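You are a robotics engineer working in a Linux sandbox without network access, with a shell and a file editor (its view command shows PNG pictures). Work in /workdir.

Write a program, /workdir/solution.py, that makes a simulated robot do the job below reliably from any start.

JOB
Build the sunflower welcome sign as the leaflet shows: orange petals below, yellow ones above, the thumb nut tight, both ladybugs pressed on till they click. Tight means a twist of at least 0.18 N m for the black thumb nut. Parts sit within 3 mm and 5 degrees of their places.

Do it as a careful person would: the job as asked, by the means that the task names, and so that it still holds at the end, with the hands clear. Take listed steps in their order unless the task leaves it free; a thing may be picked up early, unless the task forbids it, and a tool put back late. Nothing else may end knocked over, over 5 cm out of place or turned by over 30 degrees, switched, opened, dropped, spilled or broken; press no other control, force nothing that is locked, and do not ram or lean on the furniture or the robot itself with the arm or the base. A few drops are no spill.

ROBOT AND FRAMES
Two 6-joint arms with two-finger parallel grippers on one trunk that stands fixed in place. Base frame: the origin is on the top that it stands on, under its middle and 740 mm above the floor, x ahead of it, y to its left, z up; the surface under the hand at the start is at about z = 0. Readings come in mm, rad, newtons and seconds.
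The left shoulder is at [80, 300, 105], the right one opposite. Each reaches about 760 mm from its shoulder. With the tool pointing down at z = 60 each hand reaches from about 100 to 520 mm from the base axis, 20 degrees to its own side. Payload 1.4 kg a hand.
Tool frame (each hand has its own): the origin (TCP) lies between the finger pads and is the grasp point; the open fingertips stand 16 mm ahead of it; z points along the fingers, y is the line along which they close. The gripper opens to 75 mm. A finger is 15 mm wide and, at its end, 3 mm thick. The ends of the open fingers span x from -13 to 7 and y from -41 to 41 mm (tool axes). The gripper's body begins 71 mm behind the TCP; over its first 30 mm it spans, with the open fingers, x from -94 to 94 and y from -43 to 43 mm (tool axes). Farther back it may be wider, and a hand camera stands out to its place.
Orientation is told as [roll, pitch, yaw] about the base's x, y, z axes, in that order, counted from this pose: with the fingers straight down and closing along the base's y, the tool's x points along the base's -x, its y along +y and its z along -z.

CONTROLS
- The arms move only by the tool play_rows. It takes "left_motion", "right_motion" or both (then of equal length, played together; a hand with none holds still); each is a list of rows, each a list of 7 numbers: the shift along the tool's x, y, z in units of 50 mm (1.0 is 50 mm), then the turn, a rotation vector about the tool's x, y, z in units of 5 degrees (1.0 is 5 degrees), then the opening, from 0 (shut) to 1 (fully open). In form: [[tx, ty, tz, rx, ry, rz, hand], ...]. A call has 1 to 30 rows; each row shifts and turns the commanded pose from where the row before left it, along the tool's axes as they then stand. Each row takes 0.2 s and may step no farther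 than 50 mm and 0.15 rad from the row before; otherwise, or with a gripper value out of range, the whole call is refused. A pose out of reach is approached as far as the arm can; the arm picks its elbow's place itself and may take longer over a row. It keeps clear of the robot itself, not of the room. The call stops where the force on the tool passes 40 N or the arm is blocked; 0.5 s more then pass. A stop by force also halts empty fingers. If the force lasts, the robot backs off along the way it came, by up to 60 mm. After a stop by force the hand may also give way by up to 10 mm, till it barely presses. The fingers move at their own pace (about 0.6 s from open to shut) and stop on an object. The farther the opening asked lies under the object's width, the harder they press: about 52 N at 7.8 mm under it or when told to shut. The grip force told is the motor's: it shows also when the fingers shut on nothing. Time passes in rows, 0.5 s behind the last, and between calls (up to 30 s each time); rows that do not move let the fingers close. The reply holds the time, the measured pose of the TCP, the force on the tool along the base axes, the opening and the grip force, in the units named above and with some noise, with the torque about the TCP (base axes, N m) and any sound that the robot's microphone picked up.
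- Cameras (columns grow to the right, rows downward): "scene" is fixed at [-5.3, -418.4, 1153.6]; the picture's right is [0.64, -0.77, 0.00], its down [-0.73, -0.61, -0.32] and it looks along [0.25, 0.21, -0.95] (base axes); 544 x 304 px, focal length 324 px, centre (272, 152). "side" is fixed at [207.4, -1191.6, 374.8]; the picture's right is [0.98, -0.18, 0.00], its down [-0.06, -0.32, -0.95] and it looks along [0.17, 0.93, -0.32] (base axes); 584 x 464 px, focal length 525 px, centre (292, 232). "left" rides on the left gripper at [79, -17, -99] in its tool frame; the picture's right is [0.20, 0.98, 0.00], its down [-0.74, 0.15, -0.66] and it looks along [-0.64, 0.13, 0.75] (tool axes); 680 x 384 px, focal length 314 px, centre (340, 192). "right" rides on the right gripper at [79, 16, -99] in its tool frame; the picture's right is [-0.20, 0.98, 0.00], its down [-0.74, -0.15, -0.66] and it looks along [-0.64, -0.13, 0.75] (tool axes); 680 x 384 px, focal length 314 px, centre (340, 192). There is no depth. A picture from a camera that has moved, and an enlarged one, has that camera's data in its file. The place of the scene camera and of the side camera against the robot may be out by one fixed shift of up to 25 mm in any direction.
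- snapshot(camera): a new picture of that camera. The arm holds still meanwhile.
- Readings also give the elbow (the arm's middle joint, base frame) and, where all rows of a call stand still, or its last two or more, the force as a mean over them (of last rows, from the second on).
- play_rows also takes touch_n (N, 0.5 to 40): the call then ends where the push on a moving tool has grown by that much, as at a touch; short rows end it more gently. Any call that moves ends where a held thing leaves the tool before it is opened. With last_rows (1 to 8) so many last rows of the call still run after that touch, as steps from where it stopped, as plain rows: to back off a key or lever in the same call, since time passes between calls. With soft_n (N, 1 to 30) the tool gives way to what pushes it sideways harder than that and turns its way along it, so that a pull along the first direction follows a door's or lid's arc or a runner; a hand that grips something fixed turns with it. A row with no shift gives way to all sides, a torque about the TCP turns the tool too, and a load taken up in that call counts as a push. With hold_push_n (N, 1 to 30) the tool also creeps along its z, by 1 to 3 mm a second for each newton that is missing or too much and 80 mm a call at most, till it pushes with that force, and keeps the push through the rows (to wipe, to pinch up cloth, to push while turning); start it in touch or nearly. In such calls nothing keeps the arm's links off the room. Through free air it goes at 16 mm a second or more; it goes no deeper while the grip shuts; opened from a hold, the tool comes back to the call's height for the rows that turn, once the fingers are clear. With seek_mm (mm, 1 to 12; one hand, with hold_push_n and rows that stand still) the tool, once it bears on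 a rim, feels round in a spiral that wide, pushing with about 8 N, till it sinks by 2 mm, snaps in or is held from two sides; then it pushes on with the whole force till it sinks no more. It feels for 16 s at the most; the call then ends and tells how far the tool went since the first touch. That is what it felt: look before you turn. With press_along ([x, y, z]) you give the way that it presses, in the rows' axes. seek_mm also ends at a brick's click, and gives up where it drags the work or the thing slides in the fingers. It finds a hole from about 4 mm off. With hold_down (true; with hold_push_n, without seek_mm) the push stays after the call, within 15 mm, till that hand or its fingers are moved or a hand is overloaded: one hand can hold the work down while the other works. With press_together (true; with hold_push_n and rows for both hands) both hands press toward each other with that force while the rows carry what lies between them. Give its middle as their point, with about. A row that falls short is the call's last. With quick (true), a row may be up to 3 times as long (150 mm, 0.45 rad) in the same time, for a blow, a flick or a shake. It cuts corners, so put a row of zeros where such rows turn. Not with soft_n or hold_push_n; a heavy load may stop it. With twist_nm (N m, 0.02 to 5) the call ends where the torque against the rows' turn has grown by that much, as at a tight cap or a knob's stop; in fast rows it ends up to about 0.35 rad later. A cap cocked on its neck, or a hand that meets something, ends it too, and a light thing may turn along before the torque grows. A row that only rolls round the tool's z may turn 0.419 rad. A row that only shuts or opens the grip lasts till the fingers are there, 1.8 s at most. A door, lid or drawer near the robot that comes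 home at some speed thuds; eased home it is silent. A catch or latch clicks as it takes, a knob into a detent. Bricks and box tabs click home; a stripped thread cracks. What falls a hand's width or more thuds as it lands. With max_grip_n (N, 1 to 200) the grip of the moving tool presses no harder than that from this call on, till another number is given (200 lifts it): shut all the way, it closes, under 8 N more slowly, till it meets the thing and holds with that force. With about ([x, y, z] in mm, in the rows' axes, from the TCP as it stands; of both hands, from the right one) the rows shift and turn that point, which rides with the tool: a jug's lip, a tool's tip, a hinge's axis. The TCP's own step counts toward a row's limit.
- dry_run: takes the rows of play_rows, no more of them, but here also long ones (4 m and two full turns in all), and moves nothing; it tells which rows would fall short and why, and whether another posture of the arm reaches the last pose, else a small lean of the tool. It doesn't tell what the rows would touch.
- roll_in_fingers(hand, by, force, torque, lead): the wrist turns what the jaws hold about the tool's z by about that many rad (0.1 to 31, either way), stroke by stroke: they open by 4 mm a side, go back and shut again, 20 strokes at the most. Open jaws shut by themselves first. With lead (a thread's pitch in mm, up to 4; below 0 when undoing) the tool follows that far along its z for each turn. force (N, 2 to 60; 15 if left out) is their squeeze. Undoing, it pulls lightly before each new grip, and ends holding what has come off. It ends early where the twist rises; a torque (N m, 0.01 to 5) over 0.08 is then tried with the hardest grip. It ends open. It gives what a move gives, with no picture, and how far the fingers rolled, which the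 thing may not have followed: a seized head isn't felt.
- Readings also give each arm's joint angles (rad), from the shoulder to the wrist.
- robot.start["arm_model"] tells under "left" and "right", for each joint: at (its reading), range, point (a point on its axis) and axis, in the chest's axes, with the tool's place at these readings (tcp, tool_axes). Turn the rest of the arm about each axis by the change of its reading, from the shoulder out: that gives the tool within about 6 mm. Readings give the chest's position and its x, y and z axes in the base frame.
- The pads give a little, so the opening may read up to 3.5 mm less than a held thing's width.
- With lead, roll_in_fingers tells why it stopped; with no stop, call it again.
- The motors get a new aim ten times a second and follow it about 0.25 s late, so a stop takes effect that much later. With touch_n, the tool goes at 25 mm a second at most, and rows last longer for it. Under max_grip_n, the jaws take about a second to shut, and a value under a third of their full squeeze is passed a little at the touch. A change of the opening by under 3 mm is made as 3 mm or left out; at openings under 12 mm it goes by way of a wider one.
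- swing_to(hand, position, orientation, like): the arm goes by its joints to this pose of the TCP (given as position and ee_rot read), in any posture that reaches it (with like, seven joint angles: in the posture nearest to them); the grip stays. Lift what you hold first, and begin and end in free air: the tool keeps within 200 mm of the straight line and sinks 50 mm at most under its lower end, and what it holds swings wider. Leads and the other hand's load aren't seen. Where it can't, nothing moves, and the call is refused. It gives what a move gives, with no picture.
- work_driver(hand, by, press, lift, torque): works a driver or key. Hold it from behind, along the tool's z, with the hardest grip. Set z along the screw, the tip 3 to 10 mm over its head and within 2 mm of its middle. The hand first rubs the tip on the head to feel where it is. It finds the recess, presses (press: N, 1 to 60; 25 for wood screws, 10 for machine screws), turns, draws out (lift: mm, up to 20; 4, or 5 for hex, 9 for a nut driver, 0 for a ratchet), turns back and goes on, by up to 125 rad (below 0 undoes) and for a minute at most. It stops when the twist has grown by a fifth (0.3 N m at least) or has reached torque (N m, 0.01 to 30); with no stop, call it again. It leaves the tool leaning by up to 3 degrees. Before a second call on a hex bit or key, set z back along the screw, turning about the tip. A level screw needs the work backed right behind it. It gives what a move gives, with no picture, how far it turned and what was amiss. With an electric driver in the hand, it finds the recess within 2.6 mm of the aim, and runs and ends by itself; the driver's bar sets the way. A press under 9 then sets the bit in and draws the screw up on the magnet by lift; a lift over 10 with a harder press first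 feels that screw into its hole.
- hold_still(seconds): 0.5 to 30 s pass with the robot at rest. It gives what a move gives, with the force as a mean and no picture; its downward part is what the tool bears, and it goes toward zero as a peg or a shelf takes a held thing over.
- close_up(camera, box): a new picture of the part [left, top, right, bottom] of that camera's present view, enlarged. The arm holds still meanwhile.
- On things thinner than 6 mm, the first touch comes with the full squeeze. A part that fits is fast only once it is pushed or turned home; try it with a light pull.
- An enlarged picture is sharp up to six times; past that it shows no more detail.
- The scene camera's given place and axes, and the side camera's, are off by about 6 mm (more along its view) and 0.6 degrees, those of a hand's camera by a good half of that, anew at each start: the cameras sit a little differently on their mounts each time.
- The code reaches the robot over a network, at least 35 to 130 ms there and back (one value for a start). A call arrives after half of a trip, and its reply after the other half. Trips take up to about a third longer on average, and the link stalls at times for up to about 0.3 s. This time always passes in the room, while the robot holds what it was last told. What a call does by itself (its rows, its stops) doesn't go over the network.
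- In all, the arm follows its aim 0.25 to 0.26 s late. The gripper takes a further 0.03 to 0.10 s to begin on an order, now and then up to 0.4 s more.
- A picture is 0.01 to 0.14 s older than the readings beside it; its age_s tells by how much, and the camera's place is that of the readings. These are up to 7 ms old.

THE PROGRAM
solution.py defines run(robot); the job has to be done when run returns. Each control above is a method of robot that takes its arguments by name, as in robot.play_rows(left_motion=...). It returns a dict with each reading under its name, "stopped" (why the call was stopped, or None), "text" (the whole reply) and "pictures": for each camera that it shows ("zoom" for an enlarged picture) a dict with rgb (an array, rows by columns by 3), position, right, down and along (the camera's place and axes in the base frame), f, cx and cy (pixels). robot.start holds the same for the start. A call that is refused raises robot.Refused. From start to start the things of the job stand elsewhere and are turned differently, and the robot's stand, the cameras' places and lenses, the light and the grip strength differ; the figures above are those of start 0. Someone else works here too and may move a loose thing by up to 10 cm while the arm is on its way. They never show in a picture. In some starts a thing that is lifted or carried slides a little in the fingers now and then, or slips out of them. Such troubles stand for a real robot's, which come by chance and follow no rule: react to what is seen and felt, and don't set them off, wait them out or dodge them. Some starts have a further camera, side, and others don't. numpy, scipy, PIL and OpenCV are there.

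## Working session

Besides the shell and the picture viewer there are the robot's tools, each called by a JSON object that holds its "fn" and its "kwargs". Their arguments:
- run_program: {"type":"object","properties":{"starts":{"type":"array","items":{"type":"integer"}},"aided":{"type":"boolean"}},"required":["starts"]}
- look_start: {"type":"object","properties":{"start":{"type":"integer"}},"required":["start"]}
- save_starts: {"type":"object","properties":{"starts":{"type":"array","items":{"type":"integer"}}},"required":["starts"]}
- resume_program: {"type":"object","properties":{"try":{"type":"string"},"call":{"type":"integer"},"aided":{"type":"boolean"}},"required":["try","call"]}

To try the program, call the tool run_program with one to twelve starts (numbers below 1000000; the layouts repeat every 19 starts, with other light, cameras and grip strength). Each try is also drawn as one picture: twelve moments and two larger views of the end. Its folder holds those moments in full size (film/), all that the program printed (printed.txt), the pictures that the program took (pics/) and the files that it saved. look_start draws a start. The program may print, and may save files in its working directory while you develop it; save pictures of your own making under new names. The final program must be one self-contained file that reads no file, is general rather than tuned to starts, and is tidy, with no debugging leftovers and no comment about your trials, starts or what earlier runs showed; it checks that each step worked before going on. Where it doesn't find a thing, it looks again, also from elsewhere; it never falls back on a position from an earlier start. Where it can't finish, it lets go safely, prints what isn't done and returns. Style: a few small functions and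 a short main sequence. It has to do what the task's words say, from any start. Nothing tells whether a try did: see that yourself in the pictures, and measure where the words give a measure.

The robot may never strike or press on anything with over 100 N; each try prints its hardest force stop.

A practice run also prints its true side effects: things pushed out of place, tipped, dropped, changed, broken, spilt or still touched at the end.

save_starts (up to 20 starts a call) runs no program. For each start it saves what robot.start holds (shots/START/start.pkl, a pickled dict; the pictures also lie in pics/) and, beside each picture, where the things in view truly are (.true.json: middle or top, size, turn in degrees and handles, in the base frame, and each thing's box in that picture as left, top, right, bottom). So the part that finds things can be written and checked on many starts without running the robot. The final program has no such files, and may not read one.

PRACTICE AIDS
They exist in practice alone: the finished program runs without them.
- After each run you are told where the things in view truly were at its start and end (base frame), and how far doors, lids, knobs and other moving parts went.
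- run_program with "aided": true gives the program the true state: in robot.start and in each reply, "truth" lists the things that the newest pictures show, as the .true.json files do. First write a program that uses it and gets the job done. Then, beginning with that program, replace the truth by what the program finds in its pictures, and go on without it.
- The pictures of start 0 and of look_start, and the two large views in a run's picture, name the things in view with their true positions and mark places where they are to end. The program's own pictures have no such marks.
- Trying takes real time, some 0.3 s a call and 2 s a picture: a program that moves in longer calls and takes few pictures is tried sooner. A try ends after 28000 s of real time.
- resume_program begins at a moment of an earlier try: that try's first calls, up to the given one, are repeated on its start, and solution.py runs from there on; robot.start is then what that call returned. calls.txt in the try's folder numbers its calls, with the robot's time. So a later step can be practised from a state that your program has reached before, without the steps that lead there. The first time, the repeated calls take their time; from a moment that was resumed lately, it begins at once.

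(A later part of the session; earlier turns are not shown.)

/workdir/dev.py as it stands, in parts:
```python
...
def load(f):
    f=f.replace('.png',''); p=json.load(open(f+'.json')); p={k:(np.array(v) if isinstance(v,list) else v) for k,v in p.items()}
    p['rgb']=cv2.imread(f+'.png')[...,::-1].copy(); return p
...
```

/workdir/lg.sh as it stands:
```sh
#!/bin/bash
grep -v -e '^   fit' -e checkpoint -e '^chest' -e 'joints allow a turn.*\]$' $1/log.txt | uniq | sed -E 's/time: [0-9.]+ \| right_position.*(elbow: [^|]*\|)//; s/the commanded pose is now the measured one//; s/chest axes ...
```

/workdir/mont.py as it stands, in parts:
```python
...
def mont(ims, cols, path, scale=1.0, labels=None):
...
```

```bash
cd /workdir; for s in 2 12 6; do echo "#### $s"; ./lg.sh runs/025_start$s 250 | grep -v -e '^ miss' -e '^ down' -e '^ sits' | uniq; done
```

```text
#### 2
[1, 1, 6, 6, 2, 2, 1] [ 338.6 -321.8 -0. -0. 0. -90.1] 14.453253668
orange petal right cost 0.7 [207.5 -52.5 -83.2] seat [ 278.1 -300.7 -150.1] tilt 0.0 57.8
orange petal right cost 1.3 [392.3 -90.5 175.6] seat [ 278.4 -230.6 149.9] tilt 0.0 123.0
orange petal right cost 1.5 [416.1 -2.9 5. ] seat [ 339.6 -335.1 -90. ] tilt 0.2 179.5
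orange petal right cost 1.8 [ 527.6 -351.3 -113.3] seat [ 339.7 -195.4 90. ] tilt 0.15 231.5
 CIRCLE
orange petal right cost 2.1 [ 516.5 -185.9 -90.3] seat [ 400.3 -299.9 -30. ] tilt 0.0 293.3
orange petal left cost 10.4 [ 605.4 15.4 -103.3] drag [ 479.8 49.1 -103.3] tilt 0.5 355.4
 PRESS 4 {} 384.4 [0.4, -2.0, 4.7] None 
 PRESS 4 {} 389.1 [2.4, -1.1, 3.7] None 
orange petal right cost 7.5 [ 523. 37.4 -102. ] ferry [149.2 -80.4 -42.2] tilt 0.68 399.8
SETBACK the fingers did not get the orange petal squarely
orange petal right cost 7.6 [ 535.5 37.3 -101. ] ferry [179.7 20.6 -28.2] tilt 0.68 447.5
orange petal right cost 1.0 [179.7 20.6 -28.2] seat [ 399.7 -229.9 30.1] tilt 0.0 504.8
 CIRCLE
star plate right cost 1.2 [ 336.5 -596.9 0.7] seat [ 338.8 -265.8 60.1] tilt 0.0 572.8
yellow petal right cost 0.9 [252.3 67.1 -9.6] seat [ 275.3 -266.1 -179.8] tilt 0.0 642.0
 CIRCLE
yellow petal right cost 2.8 [343.7 140.4 -2. ] seat [ 307.4 -208.2 119.3] tilt 0.28 761.5
yellow petal right cost 2.9 [387.9 61.4 -0.9] seat [ 404.9 -267.1 -1.7] tilt 0.4 834.1
yellow petal right cost 2.9 [150.7 196.2 24.1] seat [ 373.6 -208.7 59.2] tilt 0.4 886.6
 DRY right hand would fall short: row 12 (row 12: the arm would meet the robot's body; short by 20.0 mm and 0.0 rad; no clear posture reaches the last pose from here; it does with the tool turned by [-0.105, 0.244, 0.0] rad about the base axes) 12 [0
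SETBACK the robot is in its own way
yellow petal right cost 3.8 [150.7 196.2 24.1] seat [ 372.1 -321.5 -60.8] tilt 0.28 889.0
 DRY right hand would fall short: row 12 (row 12: the arm would meet the robot's body; short by 41.0 mm and 0.035 rad; no clear posture reaches the last pose from here) 12 [0.13 0.01 1.95 0.82 1.63 0.18] [[0.13, -0.05, 1.95, 0.82, 1.63, 0.18], [0.52,
SETBACK the robot is in its own way
yellow petal left cost 4.4 [ 407.7 220. -133.7] ferry [188.2 -15.6 179.1] tilt 0.0 889.0
yellow petal right cost 0.8 [188.2 -15.6 179.1] seat [ 306.3 -321. -121.5] tilt 0.0 940.3
yellow petal right cost 4.5 [150.7 196.2 24.1] seat [ 372.3 -321.9 -60.2] tilt 0.55 1008.0
 DRY right hand would fall short: row 12 (row 12: the arm would meet the robot's body; short by 32.0 mm and 0.035 rad; no clear posture reaches the last pose from here; it does with the tool turned by [0.07, 0.227, 0.087] rad about the base axes) 12 
SETBACK the robot is in its own way
yellow petal right cost 6.3 [150.7 196.2 24.1] seat [ 372.3 -321.9 -60.2] tilt 0.68 1011.0
 DRY right hand would fall short: row 11, 12 (row 11: the arm would meet the robot's body; short by 8.0 mm and 0.0 rad; no clear posture reaches the last pose from here; it does with the tool turned by [-0.209, 0.489, 0.0] rad about the base axes) 12
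SETBACK the robot is in its own way
seed disc right cost 1.1 [ 128.6 -555.8 0. ] seat [ 339.4 -266.1 -60. ] tilt 0.15 1011.0
thumb nut right cost 2.1 [ 473.3 -552.8 -0. ] seat [ 340.1 -265.4 -29.9] tilt 0.2 1092.2
 STOP 1219.9 the grip shut on nothing tool [ 337.3 -262.8 82.5 93.7 -149.7 7. ] q [ 0.31 0.17 1.84 1.2 1.67 -0.78] F [-1.2, -1.8, 1.0] nt angles: [0.304, 0.169, 0.0, 1.84, 1.199, 1.672, -0.778] | right_elbow: [121.1, -281.1, 365.1] | | fingers rolled
 ROLL 1219.9 [ -2.2 -6. -2.7 -10.6 14.3 122.8] time: 1219.9 | left_position: [178.3, 533.9, 131.9] | left_ee_rot: [0.002, 0.042, 1.101] | left_force: [0.2, 0.7, -0.2] | left_mean force: [-0.1, 0.0, -0.14] | left_ft_torque: [0.02, 0.01, -0.01] | left_
leaf right cost 1.4 [ 120. -724.6 -106.8] seat [ 270.2 -430.9 -108.2] tilt 0.2 1226.2
SETBACK the leaf is not where it was
leaf right cost 12.7 [ 651.7 -561.1 176.5] drag [ 539.1 -496.1 176.5] tilt 0.8 1238.5
 PRESS 4 {} 1261.9 [0.6, 0.0, 2.7] None 
 PRESS 4 {} 1266.8 [2.9, -2.0, 2.7] None 
leaf right cost 5.8 [ 569.4 -526. 176.5] ferry [ 110.9 -521.3 45.1] tilt 0.55 1277.9
leaf right cost 0.7 [ 110.9 -521.3 45.1] seat [ 269.6 -430.3 -108.4] tilt 0.0 1330.8
 CIRCLE
SETBACK the leaf does not go down
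leaf right cost 0.7 [ 151.7 -483.7 179.7] seat [ 271.8 -431.8 -108. ] tilt 0.0 1471.2
 CIRCLE
leaf right cost 1.6 [ 120.6 -724.9 -105.7] seat [ 410.9 -431.9 -72.2] tilt 0.2 1565.7
SETBACK the leaf is not where it was
ladybug right cost 1.9 [ 227.7 -758.4 -0. ] seat [ 410.9 -431.7 29.8] tilt 0.2 1591.4
SETBACK the ladybug does not show in the fingers
132.283408568
#### 12
[1, 1, 5, 6, 2, 2, 1] [ 275.8 -274.8 -0. -0. 0. -90.9] 15.363623788
orange petal right cost 0.8 [223.3 -16.6 80.1] seat [ 275.5 -288.6 -90.9] tilt 0.0 59.7
 STOP 99.6 stopped in row 29 (right hand): the held thing left the tool; tool [ 280.6 -277.5 125.3 111.1 123.1 14.7] q [-0.1 -0.45 2.2 1.08 1.54 1.4 ] F [2.9, 0.6, 0.5] ints allow a turn about the tool's z of: [0.524, -3.84] | | stopped in row 29 (ri
SETBACK stopped in row 29 (right hand): the held thing left the tool; 
orange petal right cost 2.8 [459. -27.5 173.9] seat [ 276.5 -288. -90.8] tilt 0.4 100.5
orange petal right cost 1.0 [ 453.8 -134.9 100.8] seat [ 217.3 -184.5 149.3] tilt 0.0 163.8
 CIRCLE
SETBACK the orange petal does not go down
SETBACK the pose is out of reach
SETBACK the robot is in its own way
SETBACK the pose is out of reach
star plate right cost 0.8 [ 342.2 -546.2 56.5] seat [ 276.6 -219.2 119.7] tilt 0.0 311.5
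 CIRCLE
SETBACK the star plate does not go down
star plate right cost 0.8 [ 341.1 -542.2 43.5] seat [ 276.4 -219.5 -60.5] tilt 0.0 492.2
 CIRCLE
SETBACK the star plate does not go down
star plate right cost 0.8 [ 297.9 -558. 125.5] seat [ 277.2 -219.6 -0.6] tilt 0.0 680.7
 CIRCLE
SETBACK the star plate does not go down
seed disc right cost 1.2 [ 61.4 -475.6 0. ] seat [ 276.5 -220.2 -0.8] tilt 0.15 881.4
thumb nut right cost 0.9 [ 227. -618.2 -0. ] seat [ 276.7 -220.4 -30.8] tilt 0.0 938.5
 ROLL 1059.1 [ -7. 5.3 8.7 0.1 -1.5 -59.3] time: 1059.1 | left_position: [172.6, 533.1, 136.7] | left_ee_rot: [-0.03, 0.033, 1.145] | left_force: [0.1, 0.3, -0.8] | left_mean force: [0.14, -0.03, 0.06] | left_ft_torque: [0.02, 0.02, -0.01] | left_wid
 ROLL 1131.0 [ -6.7 6. 12.7 0.4 -1.4 -60.2] time: 1131.0 | left_position: [172.6, 533.1, 136.7] | left_ee_rot: [-0.03, 0.033, 1.145] | left_force: [-0.5, -0.1, -0.6] | left_mean force: [0.16, -0.03, 0.02] | left_ft_torque: [0.02, 0.01, 0.01] | left_w
 STOP 1195.7 the twist at the wrist rose to the torque asked for tool [ 281.4 -216. 94. -22.9 178.3 -0.8] q [0.36 0.04 1.91 1.17 1.56 0.14] F [0.3, -0.3, 0.2] .0, 1.913, 1.173, 1.555, 0.136] | right_elbow: [88.0, -289.8, 369.0] | | fingers rolled: 5.
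 ROLL 1195.7 [ 0.3 3.2 12.3 0.3 -1. 15.4] time: 1195.7 | left_position: [172.6, 533.1, 136.7] | left_ee_rot: [-0.03, 0.033, 1.145] | left_force: [-0.1, 0.3, -1.0] | left_mean force: [-0.31, 0.04, 0.09] | left_ft_torque: [0.01, -0.03, 0.01] | left_wid
leaf right cost 1.5 [ 350.3 -673.6 -19.7] seat [ 344.3 -385.9 -73. ] tilt 0.2 1201.8
 CIRCLE
SETBACK the leaf does not go down
leaf right cost 0.9 [ 270.3 -523.5 -82.7] seat [ 346.2 -384.7 -73. ] tilt 0.0 1334.5
 CIRCLE
leaf right cost 4.1 [ 195.2 -741.9 64.4] seat [ 206.6 -381.4 -109. ] tilt 0.2 1423.8
 CIRCLE
ladybug right cost 1.4 [ 474.4 -320.3 0. ] seat [ 346.5 -384.7 -151.2] tilt 0.0 1497.2
 STOP 1548.6 stopped in row 11 (right hand): it sank and bears again, or is held from two sides; tool [ 347.7 -384.1 44.2 91.4 154.8 1.1] q [-0.38 0.26 1.85 1. 1.54 0.73] F [0.4, -0.3, 3.5] .3, 0.1, -1.0] | | heard: snap | stopped in row 11 (right ha
 PRESS 12 {'seek_mm': 3} 1548.6 [0.4, -0.3, 3.5] stopped in row 11 (right hand): it sank and bears again, or is held from two sides; | heard: snap | stopped in row 11 (right hand): it sank and bears again, or is held from two sides; the commanded pos
 PRESS 20 {'seek_mm': 3} 1567.1 [-3.1, 1.9, 7.2] None 
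 PRESS 30 {'seek_mm': 3} 1585.6 [-1.0, 1.2, 6.2] None 
ladybug right cost 6.6 [ 522.9 -511.4 0. ] seat [ 207.4 -381.7 88.9] tilt 0.4 1592.3
 STOP 1658.8 stopped in row 11 (right hand): it sank and bears again, or is held from two sides; tool [ 208.4 -382.9 47. -77.9 138.8 16.4] q [-0.65 -0.35 2.41 1.11 1.15 -1.65] F [-0.6, -0.5, 4.1] 4, -1.1, -7.7] | | heard: snap | stopped in row 11 (ri
 PRESS 12 {'seek_mm': 3} 1658.8 [-0.6, -0.5, 4.1] stopped in row 11 (right hand): it sank and bears again, or is held from two sides; | heard: snap | stopped in row 11 (right hand): it sank and bears again, or is held from two sides; the commanded po
 PRESS 20 {'seek_mm': 3} 1677.3 [0.7, 1.5, 5.1] None 
 PRESS 30 {'seek_mm': 3} 1695.8 [1.3, 1.6, 5.9] None 
105.036911929
#### 6
[1, 1, 6, 6, 2, 2, 1] [ 274.6 -210.2 -0. -0. 0. -91.2] 15.104744954
orange petal right cost 0.8 [243.7 24.7 -4.4] seat [ 274.3 -224.1 -91.2] tilt 0.0 59.6
orange petal right cost 1.2 [250.6 89. -1.1] seat [ 215.6 -119.3 149. ] tilt 0.0 119.5
orange petal right cost 1.4 [358.2 10.1 -4.7] seat [ 335.7 -190.7 -30.9] tilt 0.0 175.1
orange petal left cost 3.6 [372.6 94. -25.3] ferry [202.5 65. -10.6] tilt 0.0 228.9
orange petal right cost 1.0 [202.5 65. -10.6] seat [276.3 -85.5 88.9] tilt 0.0 280.2
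orange petal right cost 4.6 [505. 30.9 37.5] seat [ 336.2 -122.1 28.9] tilt 0.55 338.1
orange petal right cost 5.1 [495.2 -78.5 172.6] ferry [ 162.4 18.7 -119.4] tilt 0.4 394.7
orange petal right cost 1.1 [ 162.4 18.7 -119.4] seat [ 214.3 -188.9 -151.3] tilt 0.0 442.1
SETBACK the robot is in its own way
orange petal right cost 1.0 [ 111.3 -32.8 -117.9] seat [ 214.1 -189.3 -151.1] tilt 0.15 486.0
SETBACK the robot is in its own way
orange petal right cost 3.8 [178.9 17.5 -34. ] seat [ 214.1 -189.7 -151. ] tilt 0.2 531.8
SETBACK the robot is in its own way
orange petal left cost 30.7 [ 121.1 14.6 -122.7] drag [ 285.3 58.6 -122.7] tilt 0.0 578.8
 PRESS 4 {} 612.7 [-0.6, 0.6, 4.6] None 
 PRESS 4 {} 618.5 [-4.3, 0.4, 3.7] None 
orange petal right cost 30.7 [ 134.4 16.2 -121.1] drag [ 86.1 29.1 -121.1] tilt 0.0 637.7
 PRESS 4 {} 666.5 [-0.4, 0.9, 6.5] None 
 PRESS 4 {} 669.4 [0.4, -2.8, 0.9] None 
orange petal left cost 30.7 [ 124.6 21.3 -116.4] drag [ 111.7 -27. -116.4] tilt 0.0 680.0
 PRESS 4 {} 711.0 [-1.2, 0.0, 6.0] None 
 PRESS 4 {} 713.8 [0.9, 3.8, 4.2] None 
orange petal left cost 31.0 [ 124.5 12. -116.6] drag [ 99.5 -31.3 -116.6] tilt 0.0 724.4
 PRESS 4 {} 743.3 [0.0, -0.2, 5.0] None 
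 PRESS 4 {} 746.1 [1.0, 4.2, 4.4] None 
orange petal left cost 31.0 [ 120.5 2.7 -117.4] drag [ 85.1 -32.7 -117.4] tilt 0.0 755.7
 PRESS 4 {} 773.4 [-0.3, 0.2, 5.8] None 
 PRESS 4 {} 776.2 [1.0, 3.6, 4.3] None 
orange petal left cost 31.1 [ 114. -4.9 -117.3] drag [ 239.6 28.7 -117.3] tilt 0.0 785.9
 PRESS 4 {} 804.7 [-1.1, -0.3, 6.4] None 
 PRESS 4 {} 809.5 [-6.1, -1.1, 12.0] None 
orange petal right cost 30.7 [ 127.8 -5.8 -117.3] drag [ 92.4 29.5 -117.3] tilt 0.0 819.1
 PRESS 4 {} 851.3 [-1.4, 1.6, 5.4] None 
 PRESS 4 {} 854.1 [0.0, -3.6, 3.3] None 
star plate right cost 0.9 [ 417.4 -520.5 54.8] seat [ 275.8 -156. 119. ] tilt 0.0 864.7
yellow petal right cost 0.8 [120.6 115.5 -18.6] seat [ 241.8 -211.2 -121. ] tilt 0.0 937.6
SETBACK the arm fell short
yellow petal right cost 0.8 [119.4 117.2 -19.1] seat [ 241.9 -211.1 -121. ] tilt 0.0 962.3
SETBACK the arm fell short
yellow petal right cost 0.8 [118.3 117.3 -19.2] seat [ 241.9 -211. -121. ] tilt 0.0 974.1
SETBACK the arm fell short
yellow petal right cost 0.8 [119.7 117.1 -19.3] seat [ 242. -211. -121.] tilt 0.0 984.5
SETBACK the arm fell short
seed disc right cost 0.8 [ 253.1 -508.7 0. ] seat [ 274.8 -155.1 -121. ] tilt 0.0 996.7
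thumb nut right cost 1.1 [ 433.7 -353.2 -0. ] seat [ 275.3 -155.6 -121.1] tilt 0.0 1067.8
 ROLL 1185.0 [ -9.7 -2.8 2.4 0.9 -0.5 -22.2] time: 1185.0 | left_position: [182.4, 549.0, 138.7] | left_ee_rot: [0.009, -0.033, 1.129] | left_force: [0.1, 0.3, -0.7] | left_mean force: [-0.03, 0.26, 0.0] | left_ft_torque: [0.01, -0.01, -0.01] | left_
 ROLL 1252.8 [-13.3 -9. 0.4 1.2 0.2 -32.7] time: 1252.8 | left_position: [182.2, 548.8, 138.8] | left_ee_rot: [0.01, -0.033, 1.131] | left_force: [-0.3, 0.0, 0.5] | left_mean force: [0.08, 0.13, 0.21] | left_ft_torque: [0.06, 0.0, 0.0] | left_width: 
 ROLL 1320.5 [-16. -7.6 1. 2.5 0.8 -45.2] time: 1320.5 | left_position: [182.4, 548.7, 138.8] | left_ee_rot: [0.01, -0.031, 1.131] | left_force: [-0.3, 1.0, -0.5] | left_mean force: [0.11, 0.03, -0.03] | left_ft_torque: [-0.02, 0.01, -0.02] | left_wi
 STOP 1392.8 the grip shut on nothing tool [ 274.7 -142.6 83.1 -9.1 177.4 -0.1] q [0.59 0.1 1.87 1.06 1.59 0.43] F [0.6, 0.4, 1.6] int angles: [0.586, 0.099, 0.0, 1.871, 1.065, 1.592, 0.433] | right_elbow: [98.9, -274.1, 367.9] | | fingers rolled: 4.
 ROLL 1392.8 [-10.5 -7.7 -0.2 2.2 0.5 36.9] time: 1392.8 | left_position: [182.3, 548.6, 138.9] | left_ee_rot: [0.01, -0.031, 1.131] | left_force: [0.1, 0.3, -0.3] | left_mean force: [-0.08, -0.09, -0.11] | left_ft_torque: [0.0, -0.03, 0.0] | left_wi
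leaf right cost 1.0 [ 113.3 -503.4 76.6] seat [ 340.9 -319.3 -72.8] tilt 0.15 1399.0
leaf right cost 12.4 [ 552.7 -583.2 -167.9] ferry [ 244.5 -495.8 176.5] tilt 0.68 1471.6
leaf right cost 6.0 [ 244.5 -495.8 176.5] seat [ 200.5 -311.5 -109.1] tilt 0.15 1522.3
ladybug right cost 1.2 [ 479.1 -229.2 0. ] seat [ 339.3 -313.5 29.1] tilt 0.0 1578.4
right_elbow: [127.9, -311.0, 364.1]
 STOP 1635.0 stopped in row 15 (right hand): it sank and bears again, or is held from two sides; tool [ 340.6 -314.6 44.5 -90.6 -155.3 -3.1] q [-0.17 0.18 1.95 0.94 1.54 0.83] F [0.4, -0.6, 3.4] 2, -1.0] | | heard: snap | stopped in row 15 (right han
 PRESS 12 {'seek_mm': 3} 1635.0 [0.4, -0.6, 3.4] stopped in row 15 (right hand): it sank and bears again, or is held from two sides; | heard: snap | stopped in row 15 (right hand): it sank and bears again, or is held from two sides; the commanded pos
 PRESS 20 {'seek_mm': 3} 1653.6 [-1.2, 1.7, 7.4] None 
 PRESS 30 {'seek_mm': 3} 1672.0 [-2.0, 1.7, 6.5] None 
ladybug right cost 9.2 [ 550.1 -506.7 -0. ] seat [ 200.7 -311.2 -60.8] tilt 0.4 1678.7
SETBACK the ladybug does not show in the fingers
ladybug right cost 5.4 [ 231.9 -475.8 2.5] seat [ 200.5 -312. -60.8] tilt 0.28 1748.7
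 PRESS 12 {'seek_mm': 3} 1817.3 [-2.9, 1.9, 9.3] None 
 PRESS 20 {'seek_mm': 3} 1836.2 [-1.4, 1.2, 7.6] None 
 PRESS 30 {'seek_mm': 3} 1855.0 [-1.1, 2.3, 6.3] None 
139.617188817
```

```bash
cd /workdir; for s in 12 6 2 7; do echo "### $s"; awk '/thumb nut right cost/{p=1} /^leaf/{p=0} p' runs/025_start$s/log.txt | sed -E 's/time: [0-9.]+ \| left_position.*right_position/ right_position/; s/right_joint angles.*chest axes[^|]*\|//' | cut -c1-420; done; grep -n roll_in runs/025_start12/calls.txt | cut -c1-400; cat runs/025_start12/printed.txt | head -20
```

```text
### 12
thumb nut right cost 0.9 [ 227.  -618.2   -0. ] seat [ 276.7 -220.4  -30.8] tilt 0.0 938.5
   fit75 [ 0.3 -0.7  0.4 -0.2 -0.4  0.1] bo0.97/267 or0.71/40 st0.32/884 th0.62/196 le1.00/113
   fit76 [-0.3 -0.1  0.2  0.1  0.   0.1] bo0.94/920 or1.00/184 se0.75/391 th0.69/168 ye0.78/138 ye0.82/272 la1.00/54
    miss [-0.25  3.02  0.77 -0.58 -1.81 -0.02] grip [  2.4  -0.2  17.  -46.1 172.3  -0. ] [ 9. -3.  6.  1.  3.  8.] 0.69
   fit77 [-0.2 -0.   0.2  0.  -0.  -0. ] bo0.95/750 or0.99/194 se0.74/480 th0.69/170 ye0.82/259 ye0.78/130 la0.91/63
    miss [-0.21  1.7   0.26 -0.01  0.25  0.31] grip [  3.1  -0.2  16.  -46.1 172.5  -0.2] [11.  2.  3.  1.  3.  8.] 0.69
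   fit78 [ 0.  -0.   0.3  0.  -0.  -0. ] bo0.93/755 or1.00/193 se0.84/479 th0.74/170 ye0.85/254 ye0.30/95 la1.00/49 ye0.95/45
    miss [-0.57  0.66  0.9  -0.1   0.88  0.05] grip [  3.4  -0.1  15.6 -46.3 173.3  -0.5] [12.  2.  3.  1.  3.  9.] 0.74
    down [-0.1 -0.3  8.  -0.1  0.1 -0.2] [1.3, 0.1, -1.1]
    ROLL 1059.1 [ -7.    5.3   8.7   0.1  -1.5 -59.3]  right_position: [279.3, -207.3, 90.9] | right_ee_rot: [0.023, 0.007, -1.084] | right_force: [1.0, 1.5, 1.5] | right_mean force: [1.76, 0.1, 1.17] | right_ft_torque: [-0.01, -0.01, 0.07] | right_width: 47.5 | right_grasp_force: 0.2 |  fingers rolled: 17.104 | strokes: 6
    ROLL 1131.0 [ -6.7   6.   12.7   0.4  -1.4 -60.2]  right_position: [279.8, -206.9, 94.9] | right_ee_rot: [0.028, 0.009, -1.098] | right_force: [1.9, 0.8, 0.2] | right_mean force: [1.68, 0.07, 0.99] | right_ft_torque: [-0.02, -0.02, 0.03] | right_width: 47.5 | right_grasp_force: 0.0 |  fingers rolled: 16.057 | strokes: 6
    STOP 1195.7 the twist at the wrist rose to the torque asked for tool [ 281.4 -216.    94.   -22.9  178.3   -0.8] q [0.36 0.04 1.91 1.17 1.56 0.14] F [0.3, -0.3, 0.2] .0, 1.913, 1.173, 1.555, 0.136] | right_elbow: [88.0, -289.8, 369.0] | chest position: [-0.0, -0.1, 105.0] | chest axes: [[1.0, 0.0, 0.0], [0.0, 1.0, 0.0], [0.0, 0.0, 1.0]] | fingers rolled: 5.794 | strokes: 4 | stopped: the twist at the wrist rose t
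    ROLL 1195.7 [ 0.3  3.2 12.3  0.3 -1.  15.4]  right_position: [282.4, -207.8, 93.1] | right_ee_rot: [0.018, -0.018, 0.22] | right_force: [0.3, -0.3, 0.2] | right_mean force: [0.0, -0.02, -0.01] | right_ft_torque: [-0.03, 0.01, -0.03] | right_width: 75.1 | right_grasp_force: 0.0 |  fingers rolled: 5.794 | strokes: 4 | stopped: the twist at the wrist rose to the torque asked for
   fit79 [ 1.8 -0.7  0.1  0.   0.2 -0.3] bo0.80/758 or0.97/208 se0.91/407 th0.72/199 or0.86/240 ye0.82/263 ye0.73/124 la0.86/70
    sits [-0.5 -0.1  2.9 -0.6 -0.2 -0. ] 0.72
== checkpoint 349
### 6
thumb nut right cost 1.1 [ 433.7 -353.2   -0. ] seat [ 275.3 -155.6 -121.1] tilt 0.0 1067.8
   fit78 [-0.4 -0.  -0.9 -0.  -0.1  0. ] bo0.94/363 or0.73/196 st0.58/207 se0.57/204 la0.95/63 th0.68/190
   fit79 [-0.3 -0.6 -0.3  0.1  0.   0.1] bo0.99/873 or1.00/124 or0.50/8 or0.97/63 or1.00/72 or0.93/150 st0.95/152 se0.96/428 th0.67/155
    miss [ 0.11  2.57 -0.86  0.27 -0.5  -0.04] grip [   1.7    0.2   17.  -127.3  127.     0.5] [ 0.  5.  0. -1. -0. -0.] 0.67
   fit80 [ 0.4  0.1 -0.4  0.2 -0.  -0.1] bo0.98/907 or0.98/124 or0.80/22 or1.00/75 or1.00/91 or0.92/151 st0.98/196 se0.94/573 th0.82/157
    miss [-0.39  0.15 -0.69 -0.01  0.09  0.19] grip [   1.4    0.    17.3  127.3 -127.    -0.2] [ 1.  7. -1.  1.  2.  1.] 0.82
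    down [-0.1 -1.   7.6 -0.1  0.1  0. ] [0.7, 0.8, 1.1]
    ROLL 1185.0 [ -9.7  -2.8   2.4   0.9  -0.5 -22.2]  right_position: [289.7, -136.5, 88.1] | right_ee_rot: [0.061, -0.031, -0.88] | right_force: [1.9, 1.1, 1.6] | right_mean force: [1.92, 0.6, 0.64] | right_ft_torque: [-0.04, 0.03, -0.02] | right_width: 47.9 | right_grasp_force: 0.1 |  fingers rolled: 16.406 | strokes: 6
    ROLL 1252.8 [-13.3  -9.    0.4   1.2   0.2 -32.7]  right_position: [285.7, -129.8, 86.8] | right_ee_rot: [0.077, -0.018, -1.063] | right_force: [2.1, 0.6, 0.3] | right_mean force: [1.45, 0.19, 0.89] | right_ft_torque: [-0.07, 0.04, 0.05] | right_width: 47.9 | right_grasp_force: 0.0 |  fingers rolled: 12.758 | strokes: 7
    ROLL 1320.5 [-16.   -7.6   1.    2.5   0.8 -45.2]  right_position: [287.5, -127.4, 88.3] | right_ee_rot: [0.094, -0.017, -1.283] | right_force: [0.6, 0.8, 1.1] | right_mean force: [1.13, 0.39, 1.15] | right_ft_torque: [-0.05, 0.01, 0.0] | right_width: 75.0 | right_grasp_force: 0.0 |  fingers rolled: 9.425 | strokes: 5
    STOP 1392.8 the grip shut on nothing tool [ 274.7 -142.6   83.1   -9.1  177.4   -0.1] q [0.59 0.1  1.87 1.06 1.59 0.43] F [0.6, 0.4, 1.6] int angles: [0.586, 0.099, 0.0, 1.871, 1.065, 1.592, 0.433] | right_elbow: [98.9, -274.1, 367.9] | chest position: [-0.2, 0.0, 104.9] | chest axes: [[1.0, 0.0, 0.0], [0.0, 1.0, 0.0], [0.0, 0.0, 1.0]] | fingers rolled: 4.939 | strokes: 4 | stopped: the grip shut on nothing
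    ROLL 1392.8 [-10.5  -7.7  -0.2   2.2   0.5  36.9]  right_position: [285.9, -132.0, 84.0] | right_ee_rot: [0.026, -0.105, 0.15] | right_force: [0.6, 0.4, 1.6] | right_mean force: [-0.07, -0.08, 0.17] | right_ft_torque: [0.05, 0.05, -0.08] | right_width: 39.2 | right_grasp_force: 12.3 |  fingers rolled: 4.939 | strokes: 4 | stopped: the grip shut on nothing
   fit81 [-0.1 -5.9  0.   0.4  0.1  0.3] bo0.83/786 or1.00/167 or0.00/23 or0.97/57 or0.64/182 or0.97/65 st0.68/213 se0.76/464 th0.74/191 ye0.89/201 la0.97/59
    sits [-0.6 -0.4  0.4  0.4 -1.3  0. ] 0.74
== checkpoint 457
### 2
thumb nut right cost 2.1 [ 473.3 -552.8   -0. ] seat [ 340.1 -265.4  -29.9] tilt 0.2 1092.2
   fit94 [-0.1 -0.   0.9 -0.   0.   0. ] bo0.32/27 la0.88/93 th0.69/192
   fit95 [ 0.2  0.4 -1.  -0.1  0.5 -0. ] bo0.92/780 or0.98/123 or1.00/19 or1.00/71 or0.97/113 st1.00/5 ye1.00/162 ye1.00/161 ye0.91/128 se0.92/366 th0.70/177
    miss [ 0.31 -0.15  1.29  0.31 -1.93 -0.12] grip [   5.1   -0.1   20.3  -43.7 -164.5    4.8] [ -8.  11.  -9.   3.  -1. -10.] 0.7
   fit96 [ 0.2  0.1 -0.7 -0.   0.3 -0. ] bo0.93/765 or0.93/124 or0.90/19 or1.00/69 or0.96/160 st1.00/30 ye1.00/234 ye1.00/168 ye1.00/128 se0.96/424 th0.79/178
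    miss [-1.04 -0.5  -0.84 -0.15 -1.05 -0.03] grip [   5.4   -0.1   19.9  -43.9 -165.4    5. ] [-9.  7. -2. -1. -1. -9.] 0.79
    down [ 0.2 -0.1  7.1  0.4 -0.3  0.1] [-0.7, 0.3, -0.6]
    STOP 1219.9 the grip shut on nothing tool [ 337.3 -262.8   82.5   93.7 -149.7    7. ] q [ 0.31  0.17  1.84  1.2   1.67 -0.78] F [-1.2, -1.8, 1.0] nt angles: [0.304, 0.169, 0.0, 1.84, 1.199, 1.672, -0.778] | right_elbow: [121.1, -281.1, 365.1] | chest position: [0.1, -0.1, 105.0] | chest axes: [[1.0, 0.0, 0.0], [0.0, 1.0, 0.0], [0.0, 0.0, 1.0]] | fingers rolled: 7.173 | strokes: 4 | stopped: the grip shut on nothi
    ROLL 1219.9 [ -2.2  -6.   -2.7 -10.6  14.3 122.8]  right_position: [327.0, -265.7, 82.1] | right_ee_rot: [-0.026, 0.117, 1.084] | right_force: [-1.2, -1.8, 1.0] | right_mean force: [-1.16, -1.36, -0.1] | right_ft_torque: [0.15, 0.19, -0.02] | right_width: 38.1 | right_grasp_force: 29.8 |  fingers rolled: 7.173 | strokes: 4 | stopped: the grip shut on nothing
   fit97 [ 1.2  0.7 -0.6  0.   0.1 -0. ] bo0.99/645 or0.96/145 or1.00/40 or0.95/43 or0.96/145 or1.00/39 st1.00/70 ye1.00/106 ye1.00/147 ye1.00/107 ye0.00/7 se0.96/468 th0.70/201
    sits [ 0.6 -0.6  6.3 -0.7 -0.7  0. ] 0.7
== checkpoint 453
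### 7
thumb nut right cost 3.3 [ 472.5 -628.5   -0. ] seat [ 326.7 -163.1   57.7] tilt 0.4 1069.3
   fit98 [ 0.8  0.1  1.9 -0.1  0.2  0. ] le0.87/281 la0.85/108 th0.87/200
   fit99 [ 0.2 -0.2 -0.8  0.  -0.1 -0.1] bo0.96/649 or1.00/96 or1.00/99 or1.00/133 st1.00/44 ye1.00/56 ye1.00/143 se0.98/366 th0.88/154
    miss [-3.57  0.14  0.66  0.15 -0.34  0.04] grip [   0.7    0.1   18.1  -40.9 -152.8    8.3] [-11.  15.  12. -15.  -2.  -5.] 0.88
   fit100 [-0.1 -0.4 -0.6  0.  -0.  -0. ] bo0.93/627 or0.98/95 or1.00/93 or1.00/173 st1.00/39 ye1.00/84 ye0.98/197 se0.93/397 th0.90/154
    miss [-1.53 -1.33 -2.39  0.13  0.17 -0.08] grip [   0.8    0.1   18.   -40.9 -152.7    8.1] [-14.  15.  18. -20.  -3.  -6.] 0.9
   fit101 [-0.1  0.  -0.4  0.  -0.  -0.1] bo0.93/603 or0.98/97 or1.00/93 or1.00/167 st1.00/39 ye1.00/84 ye1.00/178 se0.97/391 th0.89/153
    miss [-0.69  0.18  0.04  0.25  0.11  0.09] grip [   0.9    0.1   17.8  -40.9 -152.5    8.1] [-16.  15.  19. -19.  -6.  -7.] 0.89
    down [ 0.8 -0.2 12.9 -0.2 -0.5  0.2] [-1.1, -1.5, 2.1]
    STOP 1147.0 the grip shut on nothing tool [ 322.9 -171.5   93.8 -129.2   93.3  -13.8] q [ 0.63 -0.22  2.21  0.75  1.62 -1.3 ] F [-0.2, 0.3, 0.1] nt angles: [0.632, -0.222, 0.0, 2.206, 0.75, 1.623, -1.299] | right_elbow: [28.8, -321.9, 363.0] | chest position: [-0.1, 0.1, 105.1] | chest axes: [[1.0, 0.0, 0.0], [0.0, 1.0, 0.0], [0.0, 0.0, 1.0]] | fingers rolled: 1.745 | strokes: 2 | stopped: the grip shut on nothin
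    ROLL 1147.0 [ -5.1  -5.   11.3 -26.7  15.4  74.7]  right_position: [327.2, -167.9, 95.9] | right_ee_rot: [-0.407, -0.061, 1.93] | right_force: [-0.2, 0.3, 0.1] | right_mean force: [-0.29, -0.27, 0.33] | right_ft_torque: [-0.04, 0.02, 0.0] | right_width: 1.0 | right_grasp_force: 0.0 |  fingers rolled: 1.745 | strokes: 2 | stopped: the grip shut on nothing
   fit102 [-0.   0.3 -0.5 -0.1  0.   0. ] bo0.91/564 or0.97/133 or0.97/48 or1.00/22 or0.83/97 or0.98/96 st0.74/31 ye0.94/58 ye0.98/107 ye1.00/218 se0.83/407 th0.06/172 ye0.89/153
    sits [-0.4  5.   0.  -1.  -0.1 -0. ] 0.06
== checkpoint 459
343:343 1059.1 s roll_in_fingers
344:344 1131.0 s roll_in_fingers
345:345 1195.7 s roll_in_fingers
```

View /workdir/runs/025_start12/film.png

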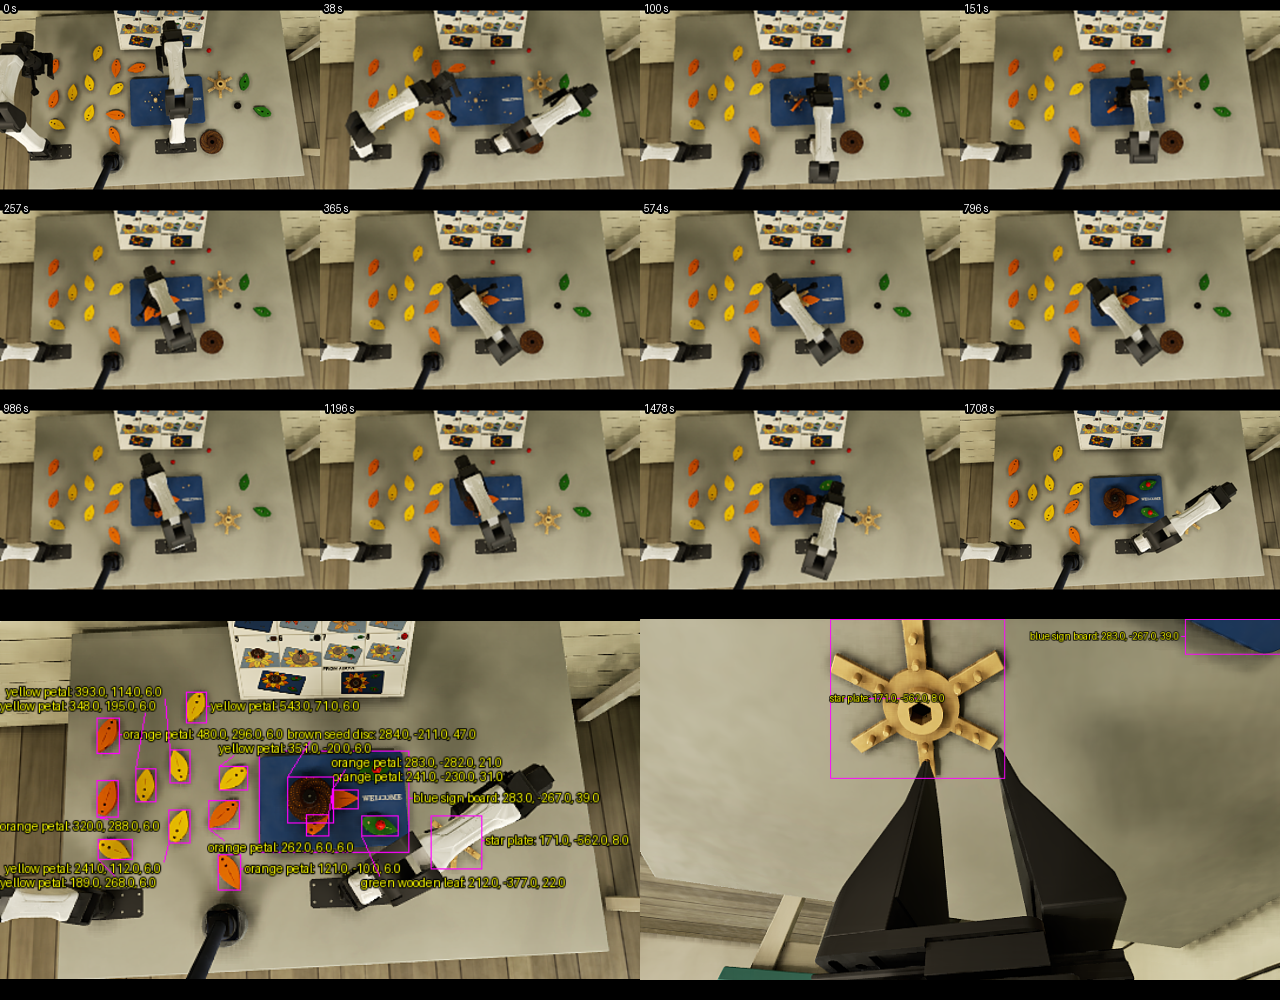

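```bash
cd /workdir; cat mont.py; awk '/thumb nut right cost/{p=1} /^leaf/{p=0} p' runs/025_start9/log.txt | cut -c1-200;  awk '/thumb nut right cost/{p=1} /^leaf/{p=0} p' runs/025_start3/log.txt | cut -c1-200; awk '/^ladybug right cost/{p=1} p' runs/025_start9/log.txt | grep -e fit -e SETB -e '^lady' -e down -e miss| cut -c1-160
```

```text
import cv2, numpy as np, pickle, sys
def mont(ims, cols, path, scale=1.0, labels=None):
    h=max(i.shape[0] for i in ims); w=max(i.shape[1] for i in ims)
    rows=(len(ims)+cols-1)//cols
    M=np.zeros((rows*h,cols*w,3),np.uint8)
    for k,i in enumerate(ims):
        i=i.copy()
        if i.ndim==2: i=np.dstack([i]*3)
        if labels: cv2.putText(i,str(labels[k]),(4,16),0,0.55,(255,0,255),2)
        M[(k//cols)*h:(k//cols)*h+i.shape[0],(k%cols)*w:(k%cols)*w+i.shape[1]]=i
    if scale!=1: M=cv2.resize(M,None,fx=scale,fy=scale,interpolation=cv2.INTER_AREA if scale<1 else cv2.INTER_CUBIC)
    cv2.imwrite(path,M)
thumb nut right cost 1.2 [ 237.2 -605.     0. ] seat [ 328.  -168.   -86.7] tilt 0.0 762.6
   fit66 [-0. -0. -0.  0.  0.  0.] th0.41/208
SETBACK the thumb nut is not where it was
== checkpoint 325
   fit67 [ 1.5  0.1 -1.   0.  -0.1  0.3] bo0.95/750 or0.78/146 or0.98/104 or0.63/121 or0.82/117 or0.97/123 or0.90/131 st1.00/206 ye1.00/134 se0.87/371
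   fit68 [ 1.5 -1.4  0.  -0.   0.  -1.8] st0.02/622 ye0.94/208 ye0.90/207 ye0.74/221 ye0.62/222 le0.97/217 le0.93/234 la0.80/73 th0.31/88 th0.96/110 th0.14/63
== checkpoint 336
thumb nut right cost 1.2 [ 239.6 -606.9    0. ] seat [ 328.  -168.   -86.7] tilt 0.0 802.9
   fit69 [-0.  -0.   0.1  0.  -0.   0. ] th0.40/203
SETBACK the thumb nut is not where it was
== checkpoint 341
   fit70 [ 0.1 -0.  -0.   0.  -0.2 -0. ] bo0.93/754 or0.73/146 or0.98/107 or0.57/121 or0.79/117 or0.96/123 or0.89/131 st1.00/206 ye1.00/134 se0.85/371
   fit71 [ 0.3 -0.5  0.  -0.  -0.  -0. ] st0.02/670 ye0.94/208 ye0.90/207 ye0.74/221 ye0.63/223 le0.97/216 le0.93/234 la0.85/73 th0.28/94 th0.98/110
== checkpoint 352
thumb nut right cost 1.2 [ 239.5 -607.5    0. ] seat [ 328.  -168.   -86.7] tilt 0.0 846.9
   fit72 [-0.  -0.   0.2  0.  -0.   0. ] th0.46/205
SETBACK the thumb nut is not where it was
== checkpoint 357
   fit73 [ 0.  -0.   0.2 -0.  -0.1 -0. ] bo0.93/756 or0.76/146 or0.98/105 or0.62/121 or0.79/117 or0.94/123 or0.89/131 st1.00/206 ye1.00/134 se0.87/371
   fit74 [ 0.6 -1.2  0.  -0.  -0.  -0.1] st0.02/671 ye0.94/208 ye0.90/207 ye0.74/221 ye0.63/223 le0.97/216 le0.92/234 la0.83/73 th0.30/92 th0.97/110
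== checkpoint 368
thumb nut right cost 1.6 [ 347.6 -624.1   -0. ] seat [331.1 -68.3  89.4] tilt 0.15 1454.6
   fit151 [-0.2  0.2  0.1 -0.1 -0.1 -0. ] bo1.00/49 la0.60/118 th0.57/201
SETBACK the thumb nut is not where it was
== checkpoint 686
   fit152 [-0.6  0.1 -0.1 -0.  -0.1  0.1] bo1.00/423 or0.56/60 or0.49/67 or0.72/39 or0.77/67 st1.00/18 ye0.94/89 ye1.00/80 ye0.87/90 ye1.00/68 ye0.88/88 se0.83/235
   fit153 [ 0.2 -0.1  0.  -0.  -0.  -0. ] st0.02/377 or0.86/132 or0.51/109 le0.98/176 la0.79/59 th0.08/34 th0.33/56 th0.38/53 th0.13/72 th0.00/71 th0.51/37 th0.92/87 or0.00/167
== checkpoint 697
thumb nut right cost 1.5 [ 349.3 -626.5    0. ] seat [331.  -68.5 -60.6] tilt 0.15 1485.9
   fit154 [-0.1  0.2  0.5 -0.3  0.1 -0.1] le0.87/251 th0.29/209
SETBACK the thumb nut is not where it was
== checkpoint 702
   fit155 [-0.1  0.1 -0.  -0.  -0.   0. ] bo1.00/424 or0.58/60 or0.49/67 or0.71/41 or0.79/67 st1.00/18 ye0.94/89 ye1.00/80 ye0.87/90 ye1.00/68 ye0.88/88 se0.83/235
   fit156 [ 0.4 -0.2  0.   0.  -0.  -0. ] st0.03/389 or0.84/132 or0.49/110 le0.98/176 la0.80/59 th0.07/37 th0.29/53 th0.34/49 th0.14/74 th0.00/70 th0.54/38 th0.93/87
== checkpoint 713
thumb nut right cost 1.7 [ 349.6 -626.4    0. ] seat [331.  -68.4 119.4] tilt 0.2 1535.7
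   fit157 [ 0.1  0.   0.4  0.   0.  -0. ] la0.59/148 th0.47/204
SETBACK the thumb nut is not where it was
== checkpoint 718
   fit158 [-0.  0. -0.  0.  0.  0.] bo1.00/423 or0.56/60 or0.49/67 or0.71/41 or0.74/67 st1.00/18 ye0.93/89 ye1.00/80 ye0.87/90 ye1.00/68 ye0.88/88 se0.84/235
   fit159 [ 0.9 -0.6  0.   0.  -0.  -0.1] st0.02/387 or0.86/132 or0.51/110 le0.98/176 la0.80/59 th0.00/34 th0.33/47 th0.31/54 th0.14/75 th0.03/75 th0.55/38 th0.94/87
== checkpoint 729
ladybug right cost 1.8 [ 516.8 -232.4    0. ] seat [ 408.  -328.5 -146.4] tilt 0.0 1011.2
   fit85 [-0.1 -0.2 -0.3  0.  -0.  -0.3] bo0.36/322 or0.67/9 or0.42/138 or0.91/146 or0.70/24 st0.44/210 se0.73/200 le0.44/177 la0.77/142
   fit86 [ 0.1  0.2 -0.7  0.  -0.1 -0. ] bo0.96/750 or1.00/67 le0.96/327 la0.73/150
    miss [ 1.16 -1.79  1.91  0.32 -0.17 -0.11] grip [  2.3  -0.3  18.1 155.9 -89.9  -0. ] [-2.  2.  3. -1.  1.  1.] 0.73
   fit87 [ 0.1  0.  -0.1  0.  -0.  -0. ] bo0.96/726 or1.00/86 le0.91/356 la0.83/155
    miss [ 0.96 -1.04  0.37  0.08 -0.28  0.05] grip [   2.8   -0.1   17.1 -155.9   89.9    0.1] [-1.  3.  3. -0.  3.  1.] 0.83
   fit88 [ 0.2  0.5 -0.1  0.  -0.  -0.1] bo0.96/727 or1.00/76 le0.90/362 la0.81/160
    miss [ 0.03 -0.07  0.85  0.23 -0.37 -0.02] grip [   3.2   -0.    16.5 -155.6   89.8    0.6] [-2.  3.  3. -1.  2.  2.] 0.81
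    down [ 0.4 -1.8  9.5  0.1  0.2  0.1] [0.7, -0.2, 3.7] _elbow: [198.9, -321.9, 339.9]
    down [ 0.6 -1.   9.6  0.   1.7 -0.1] [-0.6, 0.7, 4.6]
    down [-1.2 -0.4  2.3 -0.2  3.1 -0.5] [-0.1, -0.2, -0.3]
    down [-1.3 -0.3  1.7 -0.2  3.5 -0.7] [0.8, 0.8, 2.1]
   fit89 [ 0.2 -0.1  0.1 -0.   0.1 -0. ] bo1.00/658 le0.94/389 la1.00/151 la0.78/57
ladybug right cost 4.2 [ 577.2 -472.8   -0. ] seat [ 268.8 -337.4  -56.6] tilt 0.4 1120.3
   fit90 [ 0.2 -0.   0.3  0.   0.  -0. ] la0.64/138
   fit91 [ 0.5 -0.2 -1.  -0.2  0.4 -0.1] bo0.99/557 le0.80/357 le0.96/168 la0.22/81 la0.52/130
    miss [-3.74 -2.26  0.68  0.03  1.39  0.26] grip [   3.5   -0.4   19.2  -40.5 -151.3    7.8] [ 0.  0. -1.  2. -0. -1.] 0.52
   fit92 [ 0.3  0.  -0.5 -0.2  0.3  0. ] bo0.97/567 le0.79/337 le0.98/182 la0.28/53 la0.53/132
    miss [-0.69 -1.48 -0.79 -0.09  0.8  -0.17] grip [   3.7   -0.4   19.   -40.4 -150.7    7.5] [-2. -1.  2.  0. -2. -1.] 0.53
   fit93 [-0.2 -0.1 -0.  -0.2  0.1  0.1] bo0.97/568 le0.81/341 le0.96/176 la0.29/56 la0.53/130
    miss [-0.51 -1.6  -0.01 -0.25 -0.15 -0.  ] grip [   3.8   -0.3   18.8  -40.5 -150.8    7.3] [-4. -3.  3. -1. -3. -4.] 0.53
   fit94 [-0.  -0.2  0.2 -0.1  0.1  0.1] bo0.97/555 le0.83/334 le0.96/182 la0.21/56 la0.49/124
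SETBACK the ladybug does not show in the fingers
   fit95 [ 2.7 -1.7  1.   0.4  0.2 -0.3] bo0.95/489 or0.79/166 or1.00/57 ye0.88/256 la0.66/127 ye0.94/188 ye0.98/90
ladybug right cost 1.6 [158.3 -33.8 103.7] seat [ 268.3 -336.8  -26.7] tilt 0.0 1205.0
   fit96 [-0.   0.   0.3 -0.1  0.  -0. ] ye0.71/193 la0.73/142
   fit97 [ 0.2  0.4 -0.7 -0.  -0.2  0. ] bo0.99/702 or0.91/244 or0.89/65 or0.26/138 or0.92/12 st0.85/191 ye0.88/114 se0.75/251 le0.93/348 le0.80/42 la0.44/144
SETBACK the ladybug does not show in the fingers
   fit98 [ 0.1  0.3 -0.1 -0.2 -0.5 -0.1] bo0.95/396 or0.93/80 or0.97/134 st0.87/130 se0.60/50 le0.68/295 la0.47/143 th0.61/187
SETBACK the ladybug does not show in the fingers
   fit99 [ 0.  -0.   0.1  0.   0.  -0. ] la0.58/145 th0.65/150
ladybug right cost 1.6 [ 193.7 -455.1 -177.7] seat [ 269.2 -336.9  153.5] tilt 0.0 1272.6
   fit100 [-0.2 -0.1 -0.6  0.  -0.1 -0. ] bo1.00/124 le0.66/209 la0.61/141
   fit101 [-0.1 -0.2 -0.6  0.1 -0.1 -0. ] bo0.98/698 or0.91/247 or1.00/52 or0.34/128 or1.00/13 st0.85/188 ye0.85/94 se0.83/259 le0.95/352 le0.87/49 la0.66/135
    miss [-2.27  0.19  0.68 -0.02  0.77 -0.05] grip [   1.3   -0.6   18.3 -155.7  -89.7   -1.1] [-1.  6. -3.  2.  0. -0.] 0.66
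   fit102 [-0.1 -0.1 -0.3  0.  -0.  -0. ] bo1.00/696 or0.95/245 or0.38/119 or1.00/3 st0.78/198 ye0.75/80 se0.63/243 le0.97/370 le0.65/40 la0.78/137
    miss [ 1.15  0.23 -0.98 -0.01 -0.   -0.08] grip [   1.8   -0.4   17.4 -155.6  -89.7   -1.4] [-1.  8.  0. -0. -1.  0.] 0.78
    down [0.6 0.6 7.9 0.1 0.3 0. ] [0.0, -0.4, 6.8] : [71.1, -301.0, 369.1]
    down [-0.3 -0.2  0.7  0.7  0.1  0.3] [-0.7, -1.1, 1.2]
    down [-0.7  0.3  0.4  1.   0.4  0.2] [1.2, 0.9, 3.8]
    down [-0.7  0.4  0.5  1.   0.7  0.1] [0.0, 1.3, 3.4]
   fit103 [-0.1 -0.1 -0.5  0.1 -0.1 -0. ] bo0.98/665 or0.90/234 or0.95/87 or0.32/158 or1.00/26 or0.84/24 st0.97/180 ye0.90/136 se0.89/234 le0.97/381 le0.82/104 
```

```bash
cd /workdir; cat > pic.py <<'E'
import glob,os,json,cv2,numpy as np
def raw(run,n):
    """the raw picture behind overlay n"""
    o=cv2.imread(f'{run}/f{n:03d}.jpg')[::-1,::-1]; best=(1e9,None)
    for f in glob.glob(run+'/pics/*.png'):
        if not f.endswith(('right.png','left.png')): continue
        if f not in C: C[f]=cv2.resize(cv2.imread(f),(85,48),interpolation=cv2.INTER_AREA).astype(float)
        d=np.abs(C[f]-cv2.resize(np.ascontiguousarray(o),(85,48),interpolation=cv2.INTER_AREA)).mean()
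        best=min(best,(d,f))
    p=json.load(open(best[1][:-4]+'.json')); p['rgb']=cv2.imread(best[1])[...,::-1].copy(); p['file']=best[1]
    return p
C={}
E
cat > t15.py <<'E'
from pic import *; from mont import mont
ims=[];L=[]
for s,n in ((9,66),(9,72),(3,154),(12,79),(6,81),(2,97),(9,87),(9,94),(9,97),(9,89),(9,103),(9,99)):
    run=f'runs/025_start{s}'; o=cv2.imread(f'{run}/f{n:03d}.jpg'); p=raw(run,n); r=p['rgb'][::-1,::-1,::-1]
    c=(slice(130,310),slice(250,430))
    g=lambda i:cv2.resize((255*(i[c]/255.)**0.7).astype(np.uint8),None,fx=1.6,fy=1.6,interpolation=cv2.INTER_CUBIC)
    ims.append(g(o)); L.append(f'{s}/{n}')
mont(ims,4,'tmp/m.png',labels=L)
E
python t15.py
```

```text
(no output)
```

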